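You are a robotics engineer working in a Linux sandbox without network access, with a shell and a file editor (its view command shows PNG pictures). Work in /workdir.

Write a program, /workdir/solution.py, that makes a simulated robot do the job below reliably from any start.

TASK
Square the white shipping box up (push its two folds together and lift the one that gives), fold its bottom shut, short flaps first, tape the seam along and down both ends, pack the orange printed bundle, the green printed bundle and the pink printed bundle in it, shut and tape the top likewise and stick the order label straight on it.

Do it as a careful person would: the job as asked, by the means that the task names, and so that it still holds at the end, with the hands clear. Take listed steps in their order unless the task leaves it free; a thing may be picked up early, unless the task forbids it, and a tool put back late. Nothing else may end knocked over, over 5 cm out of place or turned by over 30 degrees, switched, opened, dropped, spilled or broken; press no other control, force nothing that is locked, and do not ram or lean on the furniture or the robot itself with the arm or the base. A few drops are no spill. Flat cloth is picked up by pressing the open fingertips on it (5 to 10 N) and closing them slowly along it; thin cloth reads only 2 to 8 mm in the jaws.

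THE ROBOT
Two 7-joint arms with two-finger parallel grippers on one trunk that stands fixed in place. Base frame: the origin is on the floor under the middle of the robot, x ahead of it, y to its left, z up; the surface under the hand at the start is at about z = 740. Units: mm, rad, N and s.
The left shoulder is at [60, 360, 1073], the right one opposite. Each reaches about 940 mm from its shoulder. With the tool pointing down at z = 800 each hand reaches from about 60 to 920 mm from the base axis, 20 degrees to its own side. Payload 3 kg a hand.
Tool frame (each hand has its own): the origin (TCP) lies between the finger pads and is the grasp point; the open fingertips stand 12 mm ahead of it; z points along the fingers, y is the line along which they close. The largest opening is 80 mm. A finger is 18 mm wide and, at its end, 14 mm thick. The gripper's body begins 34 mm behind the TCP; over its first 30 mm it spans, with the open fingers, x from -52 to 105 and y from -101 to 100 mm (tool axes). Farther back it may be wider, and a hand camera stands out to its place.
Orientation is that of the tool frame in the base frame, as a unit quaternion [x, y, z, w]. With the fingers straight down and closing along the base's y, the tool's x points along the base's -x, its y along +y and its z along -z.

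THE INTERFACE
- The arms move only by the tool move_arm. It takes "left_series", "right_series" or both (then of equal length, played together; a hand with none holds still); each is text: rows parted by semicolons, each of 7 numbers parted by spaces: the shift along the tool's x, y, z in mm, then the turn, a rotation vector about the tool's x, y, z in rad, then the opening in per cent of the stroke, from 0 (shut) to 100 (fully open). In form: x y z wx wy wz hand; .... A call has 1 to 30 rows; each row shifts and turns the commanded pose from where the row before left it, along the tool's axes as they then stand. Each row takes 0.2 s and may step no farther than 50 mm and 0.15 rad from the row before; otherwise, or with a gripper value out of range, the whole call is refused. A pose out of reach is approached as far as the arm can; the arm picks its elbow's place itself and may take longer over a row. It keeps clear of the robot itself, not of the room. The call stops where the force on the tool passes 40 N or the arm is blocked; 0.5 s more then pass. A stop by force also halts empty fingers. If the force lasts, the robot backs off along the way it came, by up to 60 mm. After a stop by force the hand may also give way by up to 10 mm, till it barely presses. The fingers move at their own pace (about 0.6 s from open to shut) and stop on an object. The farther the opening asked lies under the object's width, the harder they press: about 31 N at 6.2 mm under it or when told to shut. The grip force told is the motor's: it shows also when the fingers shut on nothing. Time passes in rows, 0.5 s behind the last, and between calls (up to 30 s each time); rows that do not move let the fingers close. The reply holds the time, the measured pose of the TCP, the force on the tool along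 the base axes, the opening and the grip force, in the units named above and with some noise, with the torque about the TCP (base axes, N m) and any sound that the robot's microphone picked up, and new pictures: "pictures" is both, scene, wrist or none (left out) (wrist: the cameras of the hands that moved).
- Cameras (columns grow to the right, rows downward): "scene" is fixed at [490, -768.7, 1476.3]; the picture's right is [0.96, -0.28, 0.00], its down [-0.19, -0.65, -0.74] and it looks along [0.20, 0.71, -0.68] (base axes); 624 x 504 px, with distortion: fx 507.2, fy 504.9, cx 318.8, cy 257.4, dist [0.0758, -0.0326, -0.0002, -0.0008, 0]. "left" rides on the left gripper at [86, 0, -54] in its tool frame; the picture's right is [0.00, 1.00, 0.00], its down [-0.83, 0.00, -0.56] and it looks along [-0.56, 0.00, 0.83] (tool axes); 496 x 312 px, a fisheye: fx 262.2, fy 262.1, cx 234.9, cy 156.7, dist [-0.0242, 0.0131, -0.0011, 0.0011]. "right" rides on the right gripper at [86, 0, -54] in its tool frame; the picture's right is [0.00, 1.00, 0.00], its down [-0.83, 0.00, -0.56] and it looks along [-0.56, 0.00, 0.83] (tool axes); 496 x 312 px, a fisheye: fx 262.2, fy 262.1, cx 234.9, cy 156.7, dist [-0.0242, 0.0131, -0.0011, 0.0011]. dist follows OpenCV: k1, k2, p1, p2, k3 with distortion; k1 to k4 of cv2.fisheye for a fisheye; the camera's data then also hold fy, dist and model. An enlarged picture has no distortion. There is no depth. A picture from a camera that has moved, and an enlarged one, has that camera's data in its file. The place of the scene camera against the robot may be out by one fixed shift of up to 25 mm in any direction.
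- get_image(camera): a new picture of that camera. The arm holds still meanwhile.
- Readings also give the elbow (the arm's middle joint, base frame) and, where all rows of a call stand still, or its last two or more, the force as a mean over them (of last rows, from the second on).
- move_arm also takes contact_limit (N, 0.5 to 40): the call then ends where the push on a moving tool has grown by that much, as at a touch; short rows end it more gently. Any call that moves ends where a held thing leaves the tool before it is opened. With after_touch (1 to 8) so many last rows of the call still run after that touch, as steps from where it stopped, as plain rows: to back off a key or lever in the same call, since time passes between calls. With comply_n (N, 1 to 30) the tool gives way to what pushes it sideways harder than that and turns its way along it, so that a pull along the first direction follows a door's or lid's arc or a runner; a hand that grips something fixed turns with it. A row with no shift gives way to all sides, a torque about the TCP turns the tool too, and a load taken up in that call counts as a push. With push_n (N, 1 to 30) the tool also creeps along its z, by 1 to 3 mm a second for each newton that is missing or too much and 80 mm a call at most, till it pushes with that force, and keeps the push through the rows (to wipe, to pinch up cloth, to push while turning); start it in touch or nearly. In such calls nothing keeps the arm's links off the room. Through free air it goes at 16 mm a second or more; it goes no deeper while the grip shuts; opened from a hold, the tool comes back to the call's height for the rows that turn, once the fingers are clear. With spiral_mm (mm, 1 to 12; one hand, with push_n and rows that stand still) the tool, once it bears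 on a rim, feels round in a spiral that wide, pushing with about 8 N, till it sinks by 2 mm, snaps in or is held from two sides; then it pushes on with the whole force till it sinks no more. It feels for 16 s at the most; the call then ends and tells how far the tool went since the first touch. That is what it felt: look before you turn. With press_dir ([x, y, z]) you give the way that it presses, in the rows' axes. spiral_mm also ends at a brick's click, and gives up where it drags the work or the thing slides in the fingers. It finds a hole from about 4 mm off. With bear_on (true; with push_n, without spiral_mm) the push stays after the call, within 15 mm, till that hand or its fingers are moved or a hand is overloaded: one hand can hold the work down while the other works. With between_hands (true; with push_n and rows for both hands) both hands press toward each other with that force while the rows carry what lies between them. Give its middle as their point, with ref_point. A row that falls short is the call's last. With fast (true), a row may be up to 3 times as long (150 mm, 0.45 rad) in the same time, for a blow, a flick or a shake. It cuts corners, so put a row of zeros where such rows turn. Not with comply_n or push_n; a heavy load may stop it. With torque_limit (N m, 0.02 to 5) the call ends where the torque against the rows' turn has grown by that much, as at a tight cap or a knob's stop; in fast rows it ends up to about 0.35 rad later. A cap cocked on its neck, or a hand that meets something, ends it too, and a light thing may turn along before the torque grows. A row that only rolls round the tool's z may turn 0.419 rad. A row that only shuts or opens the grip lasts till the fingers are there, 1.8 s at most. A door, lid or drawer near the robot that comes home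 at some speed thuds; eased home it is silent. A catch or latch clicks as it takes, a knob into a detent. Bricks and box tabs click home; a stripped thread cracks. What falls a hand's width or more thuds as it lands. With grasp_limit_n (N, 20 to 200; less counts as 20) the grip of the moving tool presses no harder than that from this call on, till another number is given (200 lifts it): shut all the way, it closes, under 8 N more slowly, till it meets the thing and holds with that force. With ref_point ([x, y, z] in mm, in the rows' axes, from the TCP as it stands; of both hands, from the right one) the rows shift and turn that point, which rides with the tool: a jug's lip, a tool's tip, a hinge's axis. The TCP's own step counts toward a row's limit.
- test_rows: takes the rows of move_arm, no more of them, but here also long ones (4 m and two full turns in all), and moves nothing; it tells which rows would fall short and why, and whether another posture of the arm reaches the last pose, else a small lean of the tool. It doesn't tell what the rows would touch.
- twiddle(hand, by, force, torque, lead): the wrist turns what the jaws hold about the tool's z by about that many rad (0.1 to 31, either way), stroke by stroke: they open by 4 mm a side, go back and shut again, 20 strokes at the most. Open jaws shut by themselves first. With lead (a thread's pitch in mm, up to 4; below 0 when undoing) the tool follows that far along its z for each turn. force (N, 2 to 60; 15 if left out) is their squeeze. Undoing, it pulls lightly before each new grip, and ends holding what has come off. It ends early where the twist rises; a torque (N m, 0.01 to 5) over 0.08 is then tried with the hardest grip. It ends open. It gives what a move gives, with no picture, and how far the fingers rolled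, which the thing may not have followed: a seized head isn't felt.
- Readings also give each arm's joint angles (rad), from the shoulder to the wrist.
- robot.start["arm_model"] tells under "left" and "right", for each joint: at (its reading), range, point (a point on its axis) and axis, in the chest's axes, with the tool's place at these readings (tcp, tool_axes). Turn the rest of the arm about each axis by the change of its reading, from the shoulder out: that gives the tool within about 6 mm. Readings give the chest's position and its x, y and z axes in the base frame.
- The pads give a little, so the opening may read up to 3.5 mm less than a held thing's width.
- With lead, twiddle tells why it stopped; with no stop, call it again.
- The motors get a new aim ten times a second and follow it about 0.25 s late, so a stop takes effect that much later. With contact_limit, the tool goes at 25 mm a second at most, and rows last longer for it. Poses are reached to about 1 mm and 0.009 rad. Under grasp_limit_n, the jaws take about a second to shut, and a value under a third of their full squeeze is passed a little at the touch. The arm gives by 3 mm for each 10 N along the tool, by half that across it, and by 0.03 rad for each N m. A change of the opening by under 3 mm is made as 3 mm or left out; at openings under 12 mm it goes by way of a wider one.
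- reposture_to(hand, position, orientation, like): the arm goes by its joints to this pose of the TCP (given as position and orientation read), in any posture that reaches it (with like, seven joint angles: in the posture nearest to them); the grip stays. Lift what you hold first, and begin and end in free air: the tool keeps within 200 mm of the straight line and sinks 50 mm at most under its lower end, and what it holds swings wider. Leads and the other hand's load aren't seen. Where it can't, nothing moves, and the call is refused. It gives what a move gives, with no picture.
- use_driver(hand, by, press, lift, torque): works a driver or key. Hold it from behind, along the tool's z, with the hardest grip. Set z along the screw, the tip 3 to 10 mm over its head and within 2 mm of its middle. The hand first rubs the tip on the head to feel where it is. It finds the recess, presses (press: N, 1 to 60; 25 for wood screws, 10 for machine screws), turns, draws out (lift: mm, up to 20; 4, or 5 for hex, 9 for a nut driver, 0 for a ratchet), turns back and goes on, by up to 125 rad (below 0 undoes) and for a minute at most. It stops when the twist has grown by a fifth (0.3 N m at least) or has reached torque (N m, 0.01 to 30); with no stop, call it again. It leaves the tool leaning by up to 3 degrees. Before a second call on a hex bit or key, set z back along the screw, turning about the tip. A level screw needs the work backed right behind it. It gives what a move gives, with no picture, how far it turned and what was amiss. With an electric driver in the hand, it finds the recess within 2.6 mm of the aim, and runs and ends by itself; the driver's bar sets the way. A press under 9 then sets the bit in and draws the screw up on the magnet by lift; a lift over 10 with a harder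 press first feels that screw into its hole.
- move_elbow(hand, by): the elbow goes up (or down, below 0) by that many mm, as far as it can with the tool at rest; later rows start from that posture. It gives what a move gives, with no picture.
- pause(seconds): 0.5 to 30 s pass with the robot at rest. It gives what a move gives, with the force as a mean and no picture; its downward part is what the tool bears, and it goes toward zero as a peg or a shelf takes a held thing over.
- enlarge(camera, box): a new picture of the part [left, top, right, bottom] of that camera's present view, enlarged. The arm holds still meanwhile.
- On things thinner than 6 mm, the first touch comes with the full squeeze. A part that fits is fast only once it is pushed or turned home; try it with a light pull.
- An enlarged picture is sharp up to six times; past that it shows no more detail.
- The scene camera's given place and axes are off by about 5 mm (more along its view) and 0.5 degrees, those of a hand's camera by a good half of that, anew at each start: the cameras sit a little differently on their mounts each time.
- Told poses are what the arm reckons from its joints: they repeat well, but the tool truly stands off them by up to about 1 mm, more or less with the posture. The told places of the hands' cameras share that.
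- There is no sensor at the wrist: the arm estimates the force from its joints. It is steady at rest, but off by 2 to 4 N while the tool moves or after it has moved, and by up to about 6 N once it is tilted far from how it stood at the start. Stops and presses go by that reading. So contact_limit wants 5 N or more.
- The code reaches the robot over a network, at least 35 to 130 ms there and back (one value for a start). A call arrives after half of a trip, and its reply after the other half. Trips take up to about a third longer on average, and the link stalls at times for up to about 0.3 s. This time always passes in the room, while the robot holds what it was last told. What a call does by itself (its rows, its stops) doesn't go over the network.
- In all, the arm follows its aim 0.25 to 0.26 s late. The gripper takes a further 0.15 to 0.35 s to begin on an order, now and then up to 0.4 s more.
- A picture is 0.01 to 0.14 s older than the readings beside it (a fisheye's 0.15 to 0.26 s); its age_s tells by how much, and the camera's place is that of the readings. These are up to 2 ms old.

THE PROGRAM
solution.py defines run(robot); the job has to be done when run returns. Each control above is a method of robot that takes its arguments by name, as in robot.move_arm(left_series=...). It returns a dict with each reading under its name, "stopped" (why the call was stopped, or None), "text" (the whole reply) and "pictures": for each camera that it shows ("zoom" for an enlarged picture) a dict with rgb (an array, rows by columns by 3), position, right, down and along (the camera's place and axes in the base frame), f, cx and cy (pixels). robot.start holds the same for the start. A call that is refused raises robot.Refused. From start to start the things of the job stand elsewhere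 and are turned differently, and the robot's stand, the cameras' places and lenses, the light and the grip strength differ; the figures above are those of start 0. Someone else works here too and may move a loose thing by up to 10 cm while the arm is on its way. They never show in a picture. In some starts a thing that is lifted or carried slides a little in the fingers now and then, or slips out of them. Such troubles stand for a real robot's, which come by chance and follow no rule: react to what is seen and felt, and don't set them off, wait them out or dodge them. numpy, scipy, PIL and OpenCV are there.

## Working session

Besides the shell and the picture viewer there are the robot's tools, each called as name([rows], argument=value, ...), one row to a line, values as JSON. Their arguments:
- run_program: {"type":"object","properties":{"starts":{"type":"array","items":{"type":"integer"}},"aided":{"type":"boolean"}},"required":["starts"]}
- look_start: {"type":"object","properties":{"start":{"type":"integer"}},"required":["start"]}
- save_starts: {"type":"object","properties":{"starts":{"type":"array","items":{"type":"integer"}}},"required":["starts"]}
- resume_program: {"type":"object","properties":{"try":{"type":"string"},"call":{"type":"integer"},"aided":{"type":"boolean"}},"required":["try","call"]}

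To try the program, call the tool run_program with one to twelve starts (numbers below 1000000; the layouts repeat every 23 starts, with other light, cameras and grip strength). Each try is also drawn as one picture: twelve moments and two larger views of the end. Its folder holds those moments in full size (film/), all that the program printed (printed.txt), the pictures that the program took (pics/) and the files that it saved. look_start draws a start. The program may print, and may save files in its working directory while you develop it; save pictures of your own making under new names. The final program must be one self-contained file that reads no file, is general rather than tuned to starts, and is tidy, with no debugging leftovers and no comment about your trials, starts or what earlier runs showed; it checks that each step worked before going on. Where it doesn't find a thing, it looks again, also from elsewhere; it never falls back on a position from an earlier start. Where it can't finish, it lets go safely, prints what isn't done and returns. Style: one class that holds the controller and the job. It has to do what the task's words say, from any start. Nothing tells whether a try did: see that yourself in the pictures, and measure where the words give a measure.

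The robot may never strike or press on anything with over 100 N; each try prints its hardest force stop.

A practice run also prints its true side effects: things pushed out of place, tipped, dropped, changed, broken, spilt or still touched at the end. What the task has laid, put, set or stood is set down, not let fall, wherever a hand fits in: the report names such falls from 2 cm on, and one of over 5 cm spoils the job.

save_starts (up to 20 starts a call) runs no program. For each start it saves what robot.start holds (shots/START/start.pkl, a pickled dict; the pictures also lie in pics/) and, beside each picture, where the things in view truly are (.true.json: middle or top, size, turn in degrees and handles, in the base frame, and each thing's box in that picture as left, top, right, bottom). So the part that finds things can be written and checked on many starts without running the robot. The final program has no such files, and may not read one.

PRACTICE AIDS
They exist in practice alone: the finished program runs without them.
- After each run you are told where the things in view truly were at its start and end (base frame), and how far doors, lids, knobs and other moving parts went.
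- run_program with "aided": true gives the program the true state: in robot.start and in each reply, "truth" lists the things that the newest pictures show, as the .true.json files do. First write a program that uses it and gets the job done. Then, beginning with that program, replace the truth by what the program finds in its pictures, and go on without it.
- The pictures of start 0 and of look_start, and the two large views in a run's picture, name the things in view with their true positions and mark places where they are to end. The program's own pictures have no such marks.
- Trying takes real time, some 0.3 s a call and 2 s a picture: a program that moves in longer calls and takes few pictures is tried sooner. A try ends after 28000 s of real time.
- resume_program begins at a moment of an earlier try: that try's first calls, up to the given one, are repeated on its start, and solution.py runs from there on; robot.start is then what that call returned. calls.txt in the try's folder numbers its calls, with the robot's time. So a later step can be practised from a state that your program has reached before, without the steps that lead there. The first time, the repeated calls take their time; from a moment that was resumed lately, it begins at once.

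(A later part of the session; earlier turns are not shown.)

```bash
cd /workdir; cat src/d_look.py
```

```text
    # ------------------------------------------------------------ looking

    def look(self, *hands):
        """Take new pictures with these hands."""
        self.pictures = []
        for hand in hands or HANDS:
            picture = self.note(self.robot.get_image(camera=hand))['pictures'][hand]
            place = picture['position'] + self.mounts[hand] @ [picture['right'], picture['down'], picture['along']]
            self.pictures.append({**picture, 'position': place, 'tones': tones(picture['rgb'])})

    def find(self, model, spot, spans, step=8.0, shape=(0.0, 0.0)):
        """Fit a model to the last pictures; return its spot, its shape and how well it matches."""
        pose, quality = fit(self.pictures, model, [*spot, 0.0, shape[0]], [*spans, 0.0, shape[1]], step)
        return pose[:3], pose[4], quality

    def calibrate(self, hand):
        """Find how the camera sits on its mount from where it sees the open fingers."""
        self.look(hand)
        place, rotation = self.pose(hand)
        guess = [*place[:2], bearing(-rotation[:, 0]), place[2], self.width(hand)]
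        pose, quality = fit(self.pictures, pads_model, guess, [10.0, 10.0, 0.0, 10.0, 0.0], 2.0)
        if quality > 0.7:
            self.mounts[hand] += [self.pictures[0][axis] @ (place - pose[[0, 1, 3]]) for axis in ('right', 'down', 'along')]

    def search(self, *names):
        """Look over the whole table, from one place after another, until these things are found."""
        missing = list(names)
        for ahead, aside, height in (520.0, 300.0, 1130.0), (620.0, 180.0, 1080.0), (600.0, 450.0, 1060.0):
            self.travel(height, *(([ahead, SIDE[hand] * aside, height], downward(-X)) for hand in HANDS), settle=1)
            self.look()
            for name in list(missing):
                model, least, middle, spans = THINGS[name]
                spot, _, quality = self.find(model, middle, spans)
                if quality >= least:
                    self.things[name] = spot
                    missing.remove(name)
            if not missing:
                return
        raise RuntimeError('not found: ' + ', '.join(missing))

    def survey(self):
        """Find everything, and choose where between the gun and the bundles the box is to stand."""
        for hand in HANDS:
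            self.calibrate(hand)
        self.go_home()
        self.search(*THINGS)
        self.table_edge = self.find(table_model, (550.0, 0.0, 0.0), (90.0, 0.0, 0.0))[0][0]
        self.box = self.find(flat_model, (720.0, 0.0, -90.0), (130.0, 220.0, 28.0), 12.0)[0]
        beside = [self.things[colour][1] for colour in COLOURS if self.things[colour][1] > self.box[1] + 100.0]
        right, left = self.things['gun'][1] + 243.0, min(beside + [400.0]) - 272.0
        middle = (right + left) / 2
        self.station = np.array([np.clip(655.0, self.table_edge + 110.0, self.table_edge + 130.0),
                                 np.clip(-50.0, min(right, middle), max(left, middle)), -20.0])
        self.look_at_box('flat')

    def look_at(self, name, hand, height):
        """Find a thing on the table anew from right above it, following it if it has been moved."""
        model, least, _, spans = THINGS[name]
        for _ in range(4):
            guess = self.things[name]
            self.peer(hand, axes(guess)[0] + 50.0 * (name == 'gun') * X, height)
            self.look(hand)
            spot, _, quality = self.find(model, guess, (120.0, 120.0, spans[2]))
            if quality < least:
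                self.go_home(hand)
                self.search(name)
                continue
            self.things[name] = spot
            if np.linalg.norm((spot - guess)[:2]) < 40.0:
                return
        raise RuntimeError('not found: ' + name)

    def look_at_box(self, *states):
        """Find the box from above, and which of these states it is in."""
        height, wider = max(STATES[state][4] for state in states), 0.0
        for _ in range(4):
            centre, u, n = axes(self.box)
            side, apart = (-u, 160.0) if self.box[2] < -55.0 else (n, 85.0)
            self.hover(centre, side, apart + 20.0 * wider, min(1190.0, height + 40.0 * wider))
            self.look()
            found = []
            for state in states:
                model, *shape, least, _ = STATES[state]
                spans = np.array([110.0, 110.0, 16.0]) + wider * np.array([30.0, 30.0, 12.0])
                spot, corner, quality = self.find(model, self.box, spans, 10.0, shape)
                if quality >= least:
                    found.append((quality, state, spot, corner))
            if not found:
                wider += 1.0
                continue
            _, self.state, self.box, self.corner = max(found, key=lambda each: each[0])
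            if np.linalg.norm(self.box[:2] - centre[:2]) < 50.0:
                return
        raise RuntimeError('the box is not seen as ' + ' or '.join(states))

    def look_at_held_flaps(self, end):
        """See that the long flaps lie shut under the left hand, and where the box now stands."""
        centre, u, n = axes(self.box, CREASES[end][1] + 190.0)
        self.move(right=(centre + 55.0 * u - 85.0 * n, downward(-n)), settle=1)
        self.look('right')
        spot, _, quality = self.find(shut_model, self.box, (25.0, 25.0, 8.0), 6.0, (CREASES[end][1] + CARD / 2, 0.0))
        self.log('held flaps', quality, spot - self.box)
        if quality < 0.45:
            raise RuntimeError('the long flaps are not shut')
        self.box = spot

    def sees_tape(self, end):
        quality = self.find(tape_model, self.box, (0.0, 12.0, 4.0), 4.0, (CREASES[end][1] + CARD / 2, 0.0))[2]
        self.log('tape', quality)
        return quality > 0.75

    def sees_packed(self, colour):
        model = partial(packed_model, colour, FLOOR + BUNDLE[2])
        spot, _, quality = self.find(model, self.box, (30.0, 60.0, 12.0), 6.0, (0.0, 0.0))
        self.log('packed', quality)
        return quality > 0.35

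    def look_at_held_bundle(self, hand, colour):
        """Let the other hand see how the bundle sits in the fingers, and where the box stands under it."""
        watcher = HANDS[hand == 'left']
        centre, _, n = axes(self.box, 1130.0)
        out = SIDE[watcher] * n
        self.travel(1130.0, **{watcher: (centre + 215.0 * out, downward(out, 12.0))}, settle=1)
        self.look(watcher)
        spot, _, quality = self.find(spread_model, self.box, (110.0, 110.0, 16.0), 10.0, (self.corner, 0.0))
        self.log('box', quality, spot - self.box)
        if quality > 0.5 and np.linalg.norm((spot - self.box)[:2]) > 6.0:
            self.box = spot
        place, rotation = self.pose(hand)
        middle, lying, picture = place + rotation @ self.held[0], rotation @ self.held[1], self.pictures[0]
        seen = {**picture, 'position': (picture['position'] - middle) @ lying,
                **{axis: picture[axis] @ lying for axis in ('right', 'down', 'along')}}
        (along, _, _, rise, pitch), quality = fit([seen], partial(held_model, colour), np.zeros(5), (60.0, 0.0, 0.0, 36.0, 24.0), 6.0)
        self.log('held', quality, along, rise, pitch)
        if quality < 0.35:
            raise RuntimeError('the %s bundle is not seen in the hand' % colour)
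        self.held = self.held[0] + self.held[1] @ [along, 0.0, rise], self.held[1] @ turn(Y, pitch)
```

```bash
cd /workdir; sed -n 1,300p src/e_job.py
```

```text
    # ------------------------------------------------------------ squaring up

    def place_for_flat(self):
        def merit(spot):
            way = [self.box + (spot - self.box) * part for part in np.linspace(0.1, 1.0, 10)]
            room = min(clearance(spot, 215.0, 70.0, self.things), 55.0)
            return room + 3 * min(10.0, *(clearance(on, 215.0, 126.0, self.things) for on in way)) - abs(spot[1] - 20.0) / 10
        return max((np.array([self.table_edge + 77.0, y, -90.0]) for y in np.arange(-180.0, 160.0, 5.0)), key=merit)

    def lay_out(self):
        """Slide the flat box under two fingertips to where both folds are free."""
        def press(hand, spot, height):
            centre, u, _ = axes(spot, height)
            return resting(centre - SIDE[hand] * 120.0 * u, Z, downward(-SIDE[hand] * u))

        for _ in range(4):
            goal = self.place_for_flat()
            if np.all(np.abs(self.box - goal) < [12.0, 20.0, 3.0]):
                return
            self.travel(900.0, *(press(hand, self.box, 770.0) for hand in HANDS))
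            self.both(press, [(self.box, 770.0)])
            self.both(press, [(self.box, TABLE + 4.0)], step=5.0, settle=2)
            self.both(press, [(goal, TABLE + 4.0)], step=8.0, swing=2.0, settle=1)
            self.both(press, [(goal, 770.0)], step=10.0)
            self.box = goal
            self.look_at_box('flat')
        raise RuntimeError('the flat box does not slide into place')

    def open_flat(self):
        """Push the folds together, lift the one that gives and bend the creases past square."""
        self.lay_out()
        centre, u, n = axes(self.box, TABLE + 3.0)
        hinge = centre - (WIDE - LONG) / 2 * u

        def on_fold(hand, long_up, short_up, squeeze, lean=0.0, slide=0.0, lift=0.0):
            pivot = hinge + slide * u + lift * Z
            short = cos(short_up) * u + sin(short_up) * Z
            folds = {'left': pivot + LONG * (sin(long_up) * Z - cos(long_up) * u), 'right': pivot + WIDE * short}
            inward = SIDE[hand] * unit(folds['right'] - folds['left'])
            spread = long_up + short_up
            point = folds[hand] + (squeeze - 1.2 * CARD * sin(spread / 2)) * inward
            if hand == 'left':
                rotation, above_tip = downward(-u, lean), 1.0
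                point = point + np.interp(spread, [60, 100], [0, 8]) * short
            else:
                rotation, above_tip = downward(u, np.interp(spread, [100, 142], [0, 13])), 4.0
            return point + rotation @ [FINGER_HALF, 0.0, above_tip - TIP], rotation, 0.0

        self.both(on_fold, [(0, 2, -9, 0, 0, 120), (0, 2, -9, 0, 0, 30)])
        self.both(on_fold, [(0, 2, -9)], step=8.0)
        self.both(on_fold, [(0, 2, 10)], step=3.0, settle=1)
        self.both(on_fold, [(0, 6, 10), (0, 12, 9), (0, 20, 6), (4, 22, 6)], step=4.0)
        self.both(on_fold, [(10, 30, 3), (15, 35, 3), (25, 45, 3, 10, 10), (35, 55, 3, 20, 25), (42, 65, 3, 28, 35),
                            (46, 74, 3, 35, 35), (50, 80, 3, 40, 35), (55, 87, 3, 47, 35)], step=8.0, settle=1)
        self.trace('open130')
        self.wait(30)
        self.both(on_fold, [(49, 84, 2, 41, 35), (42, 81, 2, 35, 35), (30, 77, 2, 28, 35), (20, 73, 2, 20, 35),
                            (10, 69, 2, 12, 35), (1, 65, 2, 8, 35)], step=8.0, settle=1)
        self.trace('down')
        self.move(left=shifted(self.aim['left'], -14 * u), right=on_fold('right', 1, 65, -12, 0, 35), step=4.0)
        self.move(left=shifted(self.aim['left'], 200 * Z - 10 * u),
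                  right=shifted(self.aim['right'], 30 * u + 150 * Z), step=20.0)
        self.trace('free')
        self.box = np.array([*(hinge - 70.0 * u)[:2], self.box[2]])

    @staticmethod
    def clamp(point, outward, axis, roll, tilt):
        """Open fingertips against a wall; at roll 0 the camera is up and the wrist raised by tilt."""
        rotation = turn(axis, roll) @ frame(-cos(tilt) * outward - sin(tilt) * Z, Z)
        return point - rotation @ [FINGER_HALF * np.clip(tilt / 7.0, -1, 1), 0.0, TIP], rotation, 75.0

    def stand_up(self):
        """Take the lying sleeve between both hands and stand it on its top flaps."""
        centre, u, n = axes(self.box)
        start = centre + 80.0 * (1 / sin(self.corner) - 1) * cos(self.corner) * u
        goal = np.array([self.table_edge + 97.0, np.clip(-10.0, centre[1] - 60.0, centre[1] + 60.0), self.box[2]])
        end = axes(goal)[0] + 32.0 * n

        def on_end(hand, part, apart, lift=0.0):
            height = 129.0 * sin(90 * part) + 112.0 * cos(90 * part) + 12.0 * min(1, 8 * part, 8 * (1 - part))
            middle = start + (end - start) * part + (TABLE + 2.0 + height + lift) * Z
            return self.clamp(middle - SIDE[hand] * apart * u, -SIDE[hand] * u, -u, 90 * part - 60, 25.0)

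        for hand in HANDS:
            self.rise(1100.0, hand)
            self.repose(hand, on_end(hand, 0, 260.0, 270.0), 'tip')
        self.both(on_end, [(0, 200.0, 60.0), (0, 180.0)], step=30.0)
        self.trace('near')
        self.both(on_end, [(0, 129.0)], step=4.0, settle=1)
        self.trace('squeezed')
        self.both(on_end, [(part, 129.0) for part in np.linspace(0, 1, 17)], settle=1)
        self.trace('up')
        self.both(on_end, [(1, 165.0)], step=4.0)
        self.both(on_end, [(1, 240.0, 150.0)])
        self.box = goal
        self.go_home()

    def on_long_flap(self, hand, spot, corner, height, opening):
        """The waypoint for pinching a long flap of the upturned box from above."""
        centre, u, n = axes(spot, height)
        across = sin(corner) * n + cos(corner) * u
        return centre + SIDE[hand] * ((WIDE / 2 + CARD / 2) * across - 90.0 * u), downward(-SIDE[hand] * u, 10.0), opening

    def take_long_flaps(self, corner):
        spot = self.box
        self.move(*(shifted(self.aim[hand], (1040.0 - self.aim[hand][0][2]) * Z) for hand in HANDS))
        self.travel(1040.0, *(self.on_long_flap(hand, spot, corner, 1040.0, 50.0) for hand in HANDS))
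        self.both(self.on_long_flap, [(spot, corner, 974.0, 50.0)], step=12.0)
        self.grip(0.0, *HANDS)
        self.trace('pinched')
        self.both(self.on_long_flap, [(spot, corner, 984.0, 0.0)], step=5.0)

    def leave_long_flaps(self, spot):
        self.both(self.on_long_flap, [(spot, 90.0, 974.0, 0.0)], step=5.0, settle=1)
        self.grip(60.0, *HANDS)
        self.rise(1040.0, step=25.0)
        self.box = spot

    def square(self):
        """Shear the standing box by its long flaps until it stays square by itself."""
        def shear(*corners):
            self.both(self.on_long_flap, [(self.box, corner, 984.0, 0.0) for corner in np.linspace(*corners, 8)],
                      step=8.0, settle=1)

        for attempt in range(4):
            if abs(self.corner - 90.0) < 3.0:
                return
            farthest = 132.0 if attempt and self.corner < 90.0 else self.corner
            self.take_long_flaps(self.corner)
            shear(self.corner, farthest)
            self.wait(30 if attempt else 1)
            shear(farthest, 90.0)
            self.leave_long_flaps(self.box)
            self.look_at_box('upturned')
        raise RuntimeError('the box does not stay square')

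    # ------------------------------------------------------------ folding

    def fold_short_bottom(self):
        """Press both short flaps far into the upturned box, so that they stay shut."""
        self.square()
        centre, u, n = axes(self.box, CREASES['bottom'][0])

        def on_flap(hand, inward, up):
            point = centre - SIDE[hand] * (LONG / 2 - inward + 40.0) * u + up * Z
            return point + TIP * Z, downward(-n), 100.0

        self.travel(1040.0, *(on_flap(hand, -26, 50) for hand in HANDS))
        self.both(on_flap, [(-26, 50)])
        self.both(on_flap, [(8, 45), (20, 25), (22, 0), (19, -20), (15, -36)], step=6.0, settle=1)
        self.trace('fold')
        self.wait(30)
        self.both(on_flap, [(22, 0), (20, 60), (10, 150)], step=12.0)

    def carry_to_station(self):
        for _ in range(4):
            if np.all(np.abs(self.box - self.station) < [15.0, 15.0, 4.0]):
                return
            self.take_long_flaps(90.0)
            self.both(self.on_long_flap, [(spot, 90.0, 984.0, 0.0) for spot in np.linspace(self.box, self.station, 15)], step=20.0)
            self.leave_long_flaps(self.station.copy())
            self.look_at_box('half shut')
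        raise RuntimeError('the box does not get to its place')

    def behind_long_flap(self, hand, end, shut, reach, lean, gap=0.0):
        """Shut fingers on a long flap's outside, reach mm from its crease; shut is 0 upright, 90 closed."""
        centre, u, n = axes(self.box, CREASES[end][1])
        out = SIDE[hand] * n
        rotation = downward(out, lean)
        crease = centre + (WIDE / 2 + CARD / 2) * out + 45.0 * u
        flap, normal = cos(shut) * Z - sin(shut) * out, sin(shut) * Z + cos(shut) * out
        if shut < -lean:
            edge = crease + FLAP * flap + (CARD / 2 + gap) * rotation[:, 0]
            return edge + rotation @ [FINGER_HALF, 0.0, FLAP - reach - TIP], rotation, 0.0
        return resting(crease + reach * flap + (CARD / 2 + gap) * normal, normal, rotation)

    def fold_long_bottom(self):
        def on_flap(hand, *stage):
            return self.behind_long_flap(hand, 'bottom', *stage)

        self.travel(1040.0, *(on_flap(hand, 0, 62, 15, 18) for hand in HANDS))
        self.both(on_flap, [(0, 62, 15, 14)], step=30.0)
        self.both(on_flap, [(shut, np.interp(shut, [45, 90], [62, 48]), 15 + shut / 9, -shut / 45)
                            for shut in range(0, 91, 10)], step=6.0, settle=1)
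        self.trace('closed')
        self.wait(30)
        self.take_over_flaps('bottom')

    def on_seam(self, end, along, aside, swivel, lean, gap, opening):
        """The left hand's waypoint for holding the shut flaps; swivel 0 has the wrist aside, 90 at the near end."""
        centre, u, n = axes(self.box, CREASES[end][1] + CARD / 2 + gap)
        return resting(centre + along * u + aside * n, Z, downward(turn(Z, swivel) @ n, lean), opening)

    def take_over_flaps(self, end):
        """Set the left hand astride the seam's near end, so that it holds both flaps and frees the right."""
        def astride(shut, gap=0.0):
            return self.on_seam(end, -112, 58 * (1 - sin(shut)), 90, 8, 58 * cos(shut) + gap, 60)

        self.move(right=self.behind_long_flap('right', end, 90, 48, 25, -6), step=3.0)
        self.move(left=[self.behind_long_flap('left', end, shut, 50, 25, 3) for shut in (75, 60, 45, 30, 15)]
                  + [self.behind_long_flap('left', end, 10, 110, 25, 20)], step=10.0)
        self.trace('let up')
        self.move(left=[shifted(astride(0, 60), 60 * axes(self.box)[2]), astride(0, 40), astride(10)], step=25.0)
        self.move(left=[astride(shut) for shut in range(20, 81, 10)] + [astride(90, -7)], step=5.0, settle=1)
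        self.trace('astride')
        self.move(right=shifted(self.aim['right'], 60 * Z), step=15.0)
        self.trace('held')
        self.look_at_held_flaps(end)

    def fold_top(self):
        """Fold the short flaps in; the right hand keeps them down till a long flap lies over them."""
        centre, u, n = axes(self.box, CREASES['top'][0])

        def on_short(hand, inward, up):
            point = centre - SIDE[hand] * (LONG / 2 - inward - FINGER_HALF) * u + up * Z
            return resting(point, Z, reaching(hand, point + TIP * Z, downward(-u))[1])

        def on_long(hand, *stage):
            return self.behind_long_flap(hand, 'top', *stage)

        def over_shorts(height):
            return centre - 25.0 * n + (height - centre[2] + TIP) * Z, downward(-n), 0.0

        self.travel(970.0, *(on_short(hand, -32, 130) for hand in HANDS))
        self.both(on_short, [(-32, 50)])
        self.both(on_short, [(4, 45), (18, 25), (22, 0), (22, -19)], step=6.0, settle=1)
        self.trace('shorts')
        self.wait(30)
        self.both(on_short, [(22, 0), (20, 60), (10, 120)], step=12.0)
        self.travel(950.0, left=on_long('left', -79, 66, 25, 20), right=over_shorts(900.0))
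        self.move(right=over_shorts(830.0))
        self.move(right=over_shorts(778.0), step=5.0, settle=1, contact_limit=15, may_stop=True)
        self.trace('clamp')
        raising = [(shut, 66, 25, -1) for shut in range(-79, 1, 10)]
        self.move(left=on_long('left', -79, 66, 25, 15), step=20.0)
        self.move(left=[on_long('left', *stage) for stage in raising]
                  + [on_long('left', shut, 62, 25 + shut / 2, -1) for shut in range(10, 41, 10)], step=6.0, settle=1)
        self.trace('p40')
        self.move(right=[over_shorts(900.0), shifted(over_shorts(960.0), -100.0 * n)], step=15.0)
        self.move(left=[on_long('left', shut, 78 - 0.4 * shut, 57 - 0.3 * shut, -2) for shut in range(50, 91, 10)],
                  step=6.0, settle=1)
        self.trace('p90')
        self.move(right=[shifted(on_long('right', -79, 66, 25, 20), 100.0 * Z), on_long('right', -79, 66, 25, 15)], step=20.0)
        self.move(right=[on_long('right', *stage) for stage in raising]
                  + [on_long('right', shut, np.interp(shut, [40, 90], [62, 48]), 25, -2) for shut in range(10, 91, 10)],
                  step=6.0, settle=1)
        self.trace('q90')
        self.wait(30)
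        self.take_over_flaps('top')

    # ------------------------------------------------------------ taping

    def on_gun(self, lift, opening=None):
        centre, u, _ = axes(self.things['gun'], GUN_HEIGHT + lift)
        return centre + turn(Z, bearing(u)) @ GUN_GRIP, downward(-u, GUN_LEAN), opening

    def gun_route(self):
        """The way from the lying gun to where it hangs head down by the box; the jaws stay level."""
        centre, u, n = axes(self.box, 1150.0)
        start, end = self.on_gun(300.0), centre + 147.0 * u - 96.0 * n
        route = [self.on_gun(20.0), start]
        for part, yawed, pitch in (0.3, 0.35, 0), (0.6, 0.7, 0), (0.8, 0.9, 15), (1, 1, 35), (1, 1, 90):
            yaw = (1 - yawed) * self.things['gun'][2] + yawed * (self.box[2] - 90.0)
            route.append((start[0] + (end - start[0]) * part, turn(Z, yaw) @ turn(Y, pitch) @ downward(-X, GUN_LEAN)))
        return route

    def make_room_at_gun(self):
        """If the label feeder is in the hand's way, slide the gun a little by the top of its handle."""
        centre, u, _ = axes(self.things['gun'])
        shifts = [distance * turn(Z, angle) @ u for distance in range(0, 40, 4) for angle in (90, 120, 150, 180)]
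        feeder = {'label': self.things['label']}
        shift = next((shift for shift in shifts
                      if clearance([*(centre + 48.0 * u + shift)[:2], bearing(u)], 33.0, 101.0, feeder) > 3.0), None)
        if shift is None:
            raise RuntimeError('there is no room for the hand at the tape gun')
        if not shift.any():
            return
        top = self.on_gun(18.0)[0], downward(-u), 70.0
        self.travel(900.0, right=top)
        self.move(right=shifted(top, 40.0 * Z))
        self.move(right=top, step=8.0, settle=1)
        self.grip(0.0, 'right')
        self.move(right=shifted(top[:2], shift + 2.0 * unit(shift)), step=4.0, settle=1, may_stop=True)
        self.grip(70.0, 'right')
        self.things['gun'][:2] += shift[:2]
        self.look_at('gun', 'right', 1030.0)

    def fetch_gun(self):
        self.look_at('gun', 'right', 1030.0)
        self.make_room_at_gun()
        self.travel(900.0, right=self.on_gun(0.0, 70.0))
        self.move(right=self.on_gun(50.0))
        self.move(right=self.on_gun(0.0), step=10.0, settle=1)
        self.trace('at gun', False)
        self.grip(0.0, 'right')
        in_hand = downward(-X, GUN_LEAN).T
        self.held = in_hand @ (ROLLER - GUN_GRIP), in_hand
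        self.move(right=self.gun_route(), step=15.0, swing=5.0, settle=1)
        self.true_up('right')
```

```bash
cd /workdir; sed -n 301,572p src/e_job.py
```

```text
    def return_gun(self):
        self.move(right=self.gun_route()[::-1], step=15.0, swing=5.0)
        self.move(right=self.on_gun(0.0), step=4.0, settle=1, may_stop=True)
        self.grip(70.0, 'right')
        self.held = None
        self.rise(900.0, 'right', step=25.0)

    def with_gun(self, end, along, up, lean=0.0):
        """The waypoint that puts the roller's axis over the seam; lean tips the handle toward the robot."""
        centre, u, n = axes(self.box, CREASES[end][1] + CARD / 2)
        rotation = turn(n, -lean) @ frame(-n, -Z) @ self.held[1].T
        return centre + along * u + up * Z - rotation @ self.held[0], rotation

    def feel_wall(self, end, along, up, lean):
        """Bring the roller toward an end wall until the arm gives; return where along the seam it stands."""
        centre, u, _ = axes(self.box)
        outward = np.sign(along)
        for _ in range(8):
            self.move(right=self.with_gun(end, along, up, lean), step=3.0, settle=2)
            place, rotation = self.pose('right')
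            stands = (place + rotation @ self.held[0] - centre) @ u
            if (stands - along) * outward > 2.4:
                return stands
            along = stands - 3.5 * outward
        raise RuntimeError('the tape gun does not meet the box')

    def start_tape(self, end, push):
        """Stick the tape low on the far end and roll it over the edge; return the roller's height on top."""
        face = HALF_LONG + ROLLER_RADIUS
        lean = next((lean for lean in range(-24, 0, 2)
                     if stretch('right', self.with_gun(end, face + 15, -TAPE_END, lean)) < REACH), 0)
        low = max(-TAPE_END, -42.0 + 0.85 * lean)
        self.move(right=[self.with_gun(end, face + 15, 30), self.with_gun(end, face + 15, low, lean)], step=15.0, swing=5.0)
        self.move(right=self.with_gun(end, face + 5, low, lean), step=5.0)
        stands = self.feel_wall(end, face, low, lean)
        self.log('far wall', stands - face, lean)
        self.box[:2] += (stands - face) * axes(self.box)[1][:2]
        self.move(right=self.with_gun(end, face - push, low, lean), step=3.0, settle=2)
        self.trace('wall')
        self.move(right=[self.with_gun(end, face - push, -18, lean), self.with_gun(end, face - 6, -6, lean)], step=4.0)
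        self.trace('wall top ' + self.heard, False)
        self.move(right=[self.with_gun(end, HALF_LONG + np.interp(up, [0, 60], [7, 11]) * cos(up),
                                       -3 + np.interp(up, [0, 90], [10, 17]) * sin(up), lean * (1 - up / 90))
                         for up in range(15, 91, 15)] + [self.with_gun(end, HALF_LONG - 6, 16)], step=3.0, swing=3.0, settle=2)
        free, height = self.force('right')[2], 16.0
        while self.force('right')[2] - free < 7.0:
            height -= 1.2
            if height < 0.0:
                raise RuntimeError('the roller does not come down on the box')
            self.move(right=self.with_gun(end, HALF_LONG - 6, height), settle=2)
        self.log('top', height)
        return height

    def tape(self, end):
        """Run one strip up the far end, along the seam and down the near end, and cut it."""
        self.fetch_gun()
        self.look_at_held_gun(end)
        for push in 11.0, 16.0, 20.0:
            self.heard = ''
            height = self.start_tape(end, push)
            self.move(right=self.with_gun(end, 75, height, -6), step=8.0, swing=2.0)
            if 'rip' in self.heard:
                break
            self.move(right=self.with_gun(end, 75, 30, -6), step=8.0)
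        else:
            raise RuntimeError('the tape does not stick')
        self.trace('middle')
        self.hold_taped_part(end)
        self.move(right=[self.with_gun(end, along, height - lean / 25, lean)
                         for along, lean in ((0, 0), (-40, 10), (-80, 25), (-120, 40), (-HALF_LONG, 45))], step=8.0)
        self.trace('edge')
        self.move(right=[self.with_gun(end, -HALF_LONG - 13 * sin(over), height - 13.5 + 13 * cos(over), 55)
                         for over in range(15, 91, 15)] + [self.with_gun(end, -HALF_LONG - 13.5, height - 20, 55)], step=3.0)
        stands = self.feel_wall(end, -HALF_LONG - 11, height - 20, 55)
        self.log('near wall', stands + HALF_LONG + ROLLER_RADIUS)
        low = height - 10 - TAPE_END
        self.move(right=[self.with_gun(end, stands + 5.5, up, 55) for up in (height - 21, low)], step=4.0, settle=1)
        self.trace('down')
        self.heard = ''
        for lean in range(45, 24, -5):
            blade = max(ROLLER_RADIUS, 26 * cos(lean) - 11 * sin(lean))
            self.move(right=self.with_gun(end, stands + 3.5 + ROLLER_RADIUS - blade, low, lean), step=5.0, swing=2.0, settle=1)
            if 'snap' in self.heard:
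                break
        else:
            raise RuntimeError('the tape is not cut')
        self.log('cut at', lean)
        self.move(right=self.with_gun(end, stands - 50, low, lean), step=5.0)
        self.leave_box_top()
        self.move(right=[self.with_gun(end, stands - 50, 60, lean), self.with_gun(end, -100, 70, 15)], step=15.0, swing=5.0)
        self.return_gun()

    def hold_taped_part(self, end):
        """Take the left hand out of the gun's way and hold the box behind the roller."""
        _, u, n = axes(self.box)
        beside = self.on_seam(end, 10, 58, 0, 35, 30, 20)
        self.move(left=[shifted(self.aim['left'], 30 * Z), shifted(self.aim['left'], 60 * Z + 200 * n),
                        shifted(beside, 140 * n + 40 * Z), beside])
        self.move(left=self.on_seam(end, 10, 58, 0, 35, -7, 20), step=6.0, settle=1)
        self.trace('rehold')

    def leave_box_top(self):
        self.move(left=[shifted(self.aim['left'], 30 * Z), shifted(self.aim['left'], 100 * Z + 150 * Y - 30 * X)], step=25.0)
        self.go_home('left')

    # ------------------------------------------------------------ packing

    def turn_over(self):
        """Take the box between both hands and roll it onto its taped bottom."""
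        centre, u, n = axes(self.box)

        def on_wall(hand, height, apart, part, back=0.0):
            point = centre + height * Z + SIDE[hand] * apart * n - back * X
            return self.clamp(point, SIDE[hand] * n, n, 180 * (part - 1), 58 * part - 22)

        for hand in HANDS:
            self.rise(1100.0, hand)
            self.repose(hand, on_wall(hand, 1130.0, 200.0, 0, 70.0), 'turn')
        self.both(on_wall, [(970.0, 140.0, 0), (853.0, 100.0, 0)], step=30.0)
        self.both(on_wall, [(853.0, HALF_WIDE - 6, 0)], step=4.0, settle=2)
        self.trace('squeezed')
        self.both(on_wall, [(935.0, HALF_WIDE - 6, 0)], step=10.0)
        self.both(on_wall, [(935.0, HALF_WIDE - 6, part) for part in np.linspace(0, 1, 33)])
        self.both(on_wall, [(808.0, HALF_WIDE - 6, 1)], step=10.0, settle=1)
        self.both(on_wall, [(800.0, HALF_WIDE - 6, 1)], step=3.0, settle=2)
        self.trace('over')
        self.both(on_wall, [(800.0, 100.0, 1)], step=4.0)
        self.both(on_wall, [(950.0, 200.0, 1)])
        self.go_home()

    def spread(self):
        """Bend the long top flaps outward, to give the hand room."""
        centre, u, n = axes(self.box, CREASES['top'][1])

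        def on_flap(hand, outward, up, lean=0.0):
            rotation = downward(SIDE[hand] * n, lean)
            return centre + SIDE[hand] * (WIDE / 2 + CARD / 2 + outward) * n + up * Z - TIP * rotation[:, 2], rotation, 0.0

        self.travel(970.0, *(on_flap(hand, -22, 120, 15) for hand in HANDS))
        self.both(on_flap, [(-22, 58, 15)], step=20.0)
        self.both(on_flap, [(-5, 58, 12), (15, 52, 8), (30, 38, 4), (38, 18), (36, 0), (32, -18), (27, -32)],
                  step=6.0, settle=3)
        self.trace('spread')
        self.both(on_flap, [(36, 0), (38, 70), (60, 130)], step=10.0)

    def grasp_for(self, spot):
        """Choose a hand, an end of the bundle and a lean; return them with the grip and the bundle's pose in it."""
        choices = []
        for hand in HANDS:
            for flip in 0.0, 180.0:
                centre, far, across = axes([*spot[:2], spot[2] + flip], TABLE + BUNDLE[2] / 2)
                for pitch, roll, off_centre in (8, 0, 45), (15, 0, 60), (10, 8, 50), (10, -8, 50), (15, 15, 60), (15, -15, 60):
                    level = downward(far, pitch, -far)
                    tip = centre - off_centre * far + (BUNDLE[2] / 2 - 16.0) * Z
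                    rotation = turn(far, roll) @ level
                    grip = tip - TIP * rotation[:, 2], rotation
                    held = level.T @ (centre - tip) + TIP * Z, level.T @ frame(Z, far)
                    joint = last_joint(hand, grip)
                    cost = (pitch + abs(roll) + 10 * (hand == 'right') + 5 * max(0.0, stretch(hand, grip) - REACH)
                            + 5 * max(0.0, joint - 105.0, -200.0 - joint) + stretch(hand, grip) / 100)
                    choices.append((cost, hand, grip, held))
        return min(choices, key=lambda choice: choice[0])[1:]

    def pick_bundle(self, colour):
        self.look_at(colour, 'left' if self.things[colour][1] > 0.0 else 'right', 1000.0)
        hand, grip, held = self.grasp_for(self.things[colour])
        if hand != ('left' if self.things[colour][1] > 0.0 else 'right'):
            self.go_home()
        self.travel(960.0, **{hand: (*grip, 70.0)})
        self.move(**{hand: shifted(grip, 25.0 * Z)})
        self.move(**{hand: grip}, step=8.0, settle=1)
        self.grip(0.0, hand)
        self.held = held
        self.trace('gripped')
        self.move(**{hand: shifted(grip, 30.0 * Z)}, step=8.0)
        self.rise(990.0, hand, step=20.0)
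        return hand

    def with_bundle(self, aside, height, roll):
        """The waypoint that has the held bundle's middle over the box, its far end a little down."""
        centre, u, n = axes(self.box, height)
        rotation = turn(u, roll) @ turn(n, 9.0) @ frame(Z, u) @ self.held[1].T
        return centre + aside * n - rotation @ self.held[0], rotation

    def pack(self, colour):
        """Lay a bundle in the box; the second one also nudges the first against the wall."""
        enter, leave, roll = {'orange': (40, 40, 8), 'green': (-8, 8, 0), 'pink': (-40, -40, -8)}[colour]
        self.go_home()
        hand = self.pick_bundle(colour)
        self.travel(990.0, **{hand: self.with_bundle(enter, 960.0, roll)}, step=20.0, swing=5.0, settle=1)
        self.look_at_held_bundle(hand, colour)
        self.move(**{hand: self.with_bundle(enter, 950.0, roll)}, step=12.0, swing=4.0)
        self.move(**{hand: self.with_bundle(enter, 815.0, roll)}, step=12.0)
        self.move(**{hand: self.with_bundle(enter, 775.0, roll)}, step=4.0, contact_limit=5, may_stop=True)
        if leave != enter:
            self.move(**{hand: [shifted(self.aim[hand], 3.0 * Z + aside * axes(self.box)[2]) for aside in (0, leave - enter)]},
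                      step=3.0, settle=1)
        self.trace('low')
        self.grip(60.0, hand)
        self.held = None
        self.rise(990.0, hand, step=20.0)
        self.trace('out')
        self.look_at_box('spread')
        self.sees_packed(colour)
        self.look_into_box(colour)

    # ------------------------------------------------------------ labelling

    @staticmethod
    def with_label(point, forward, pitch, opening):
        """Fingers pointing forward and down by pitch, closing from above and below."""
        return point, frame(cos(pitch) * forward - sin(pitch) * Z, np.cross(Z, forward)), opening

    def peel_label(self):
        self.look_at('label', 'right', 1020.0)
        centre, forward, _ = axes(self.things['label'], LABEL_HEIGHT)
        bar = centre - 36.0 * forward

        def at_bar(back, up, pitch, opening):
            return self.with_label(bar + up * Z - back * (cos(32) * forward - sin(32) * Z), forward, pitch, opening)

        self.travel(950.0, right=at_bar(130, 80, 90, 50.0))
        self.move(right=[at_bar(98, 22, 32, 50.0), at_bar(48, 2, 32, 50.0)], step=25.0, swing=5.0)
        self.move(right=at_bar(18, 2, 32, 50.0), step=4.0, settle=1)
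        self.grip(0.0, 'right')
        self.move(right=at_bar(22, 20, 32, 0.0), step=3.0)
        self.move(right=at_bar(18, 122, 32, 0.0), step=5.0)
        self.move(right=at_bar(70, 190, 45, 0.0), step=15.0, swing=5.0)
        self.trace('peeled')

    def stick_label(self):
        """Lay the label along one flap from its far edge, let go, and rub it down."""
        self.go_home('left')
        self.peel_label()
        centre, u, n = axes(self.box, CREASES['top'][1] + CARD / 2)
        centre = centre - 38.0 * n

        def over_box(along, up, pitch, opening=0.0):
            return self.with_label(centre + along * u + up * Z, u, pitch, opening)

        self.move(right=[over_box(-15, 180, 45), over_box(-7, 120, 45)], step=15.0, swing=4.0, settle=3)
        self.look_at_held_label()
        self.move(right=over_box(-7, 86, 45), step=3.0, settle=2)
        self.move(right=[over_box(57 - 105.5 * cos(angle), 105.5 * sin(angle), pitch)
                         for angle, pitch in ((45, 46), (35, 50), (25, 56), (18, 62))], step=4.0, settle=2)
        self.trace('laid')
        self.grip(25.0, 'right')
        self.move(right=[over_box(-60, 33, 70, 25.0), over_box(-80, 38, 80, 25.0)], step=3.0)
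        self.move(right=over_box(-90, 100, 90, 0.0), step=8.0)
        self.trace('let go')
        pats = [resting(centre + along * u + up * Z, Z, downward(n), 0.0)
                for along in range(42, -43, -28) for up in (12, -3, -3, 12)]
        self.move(right=[shifted(pats[0], 40.0 * Z), pats[0]], step=20.0)
        self.move(right=pats[1:], step=8.0)
        self.trace('rubbed')
        self.go_home()
        self.look_at_box('top shut')
        self.look_at_label()
        self.go_home()

    # ------------------------------------------------------------ the job

    def advance(self, step, result):
        """Do a step, and again while the box is still seen as it was before."""
        before = self.state
        for _ in range(3):
            step()
            self.look_at_box(result, before)
            if self.state == result:
                return
        raise RuntimeError('the box is still ' + before)
```

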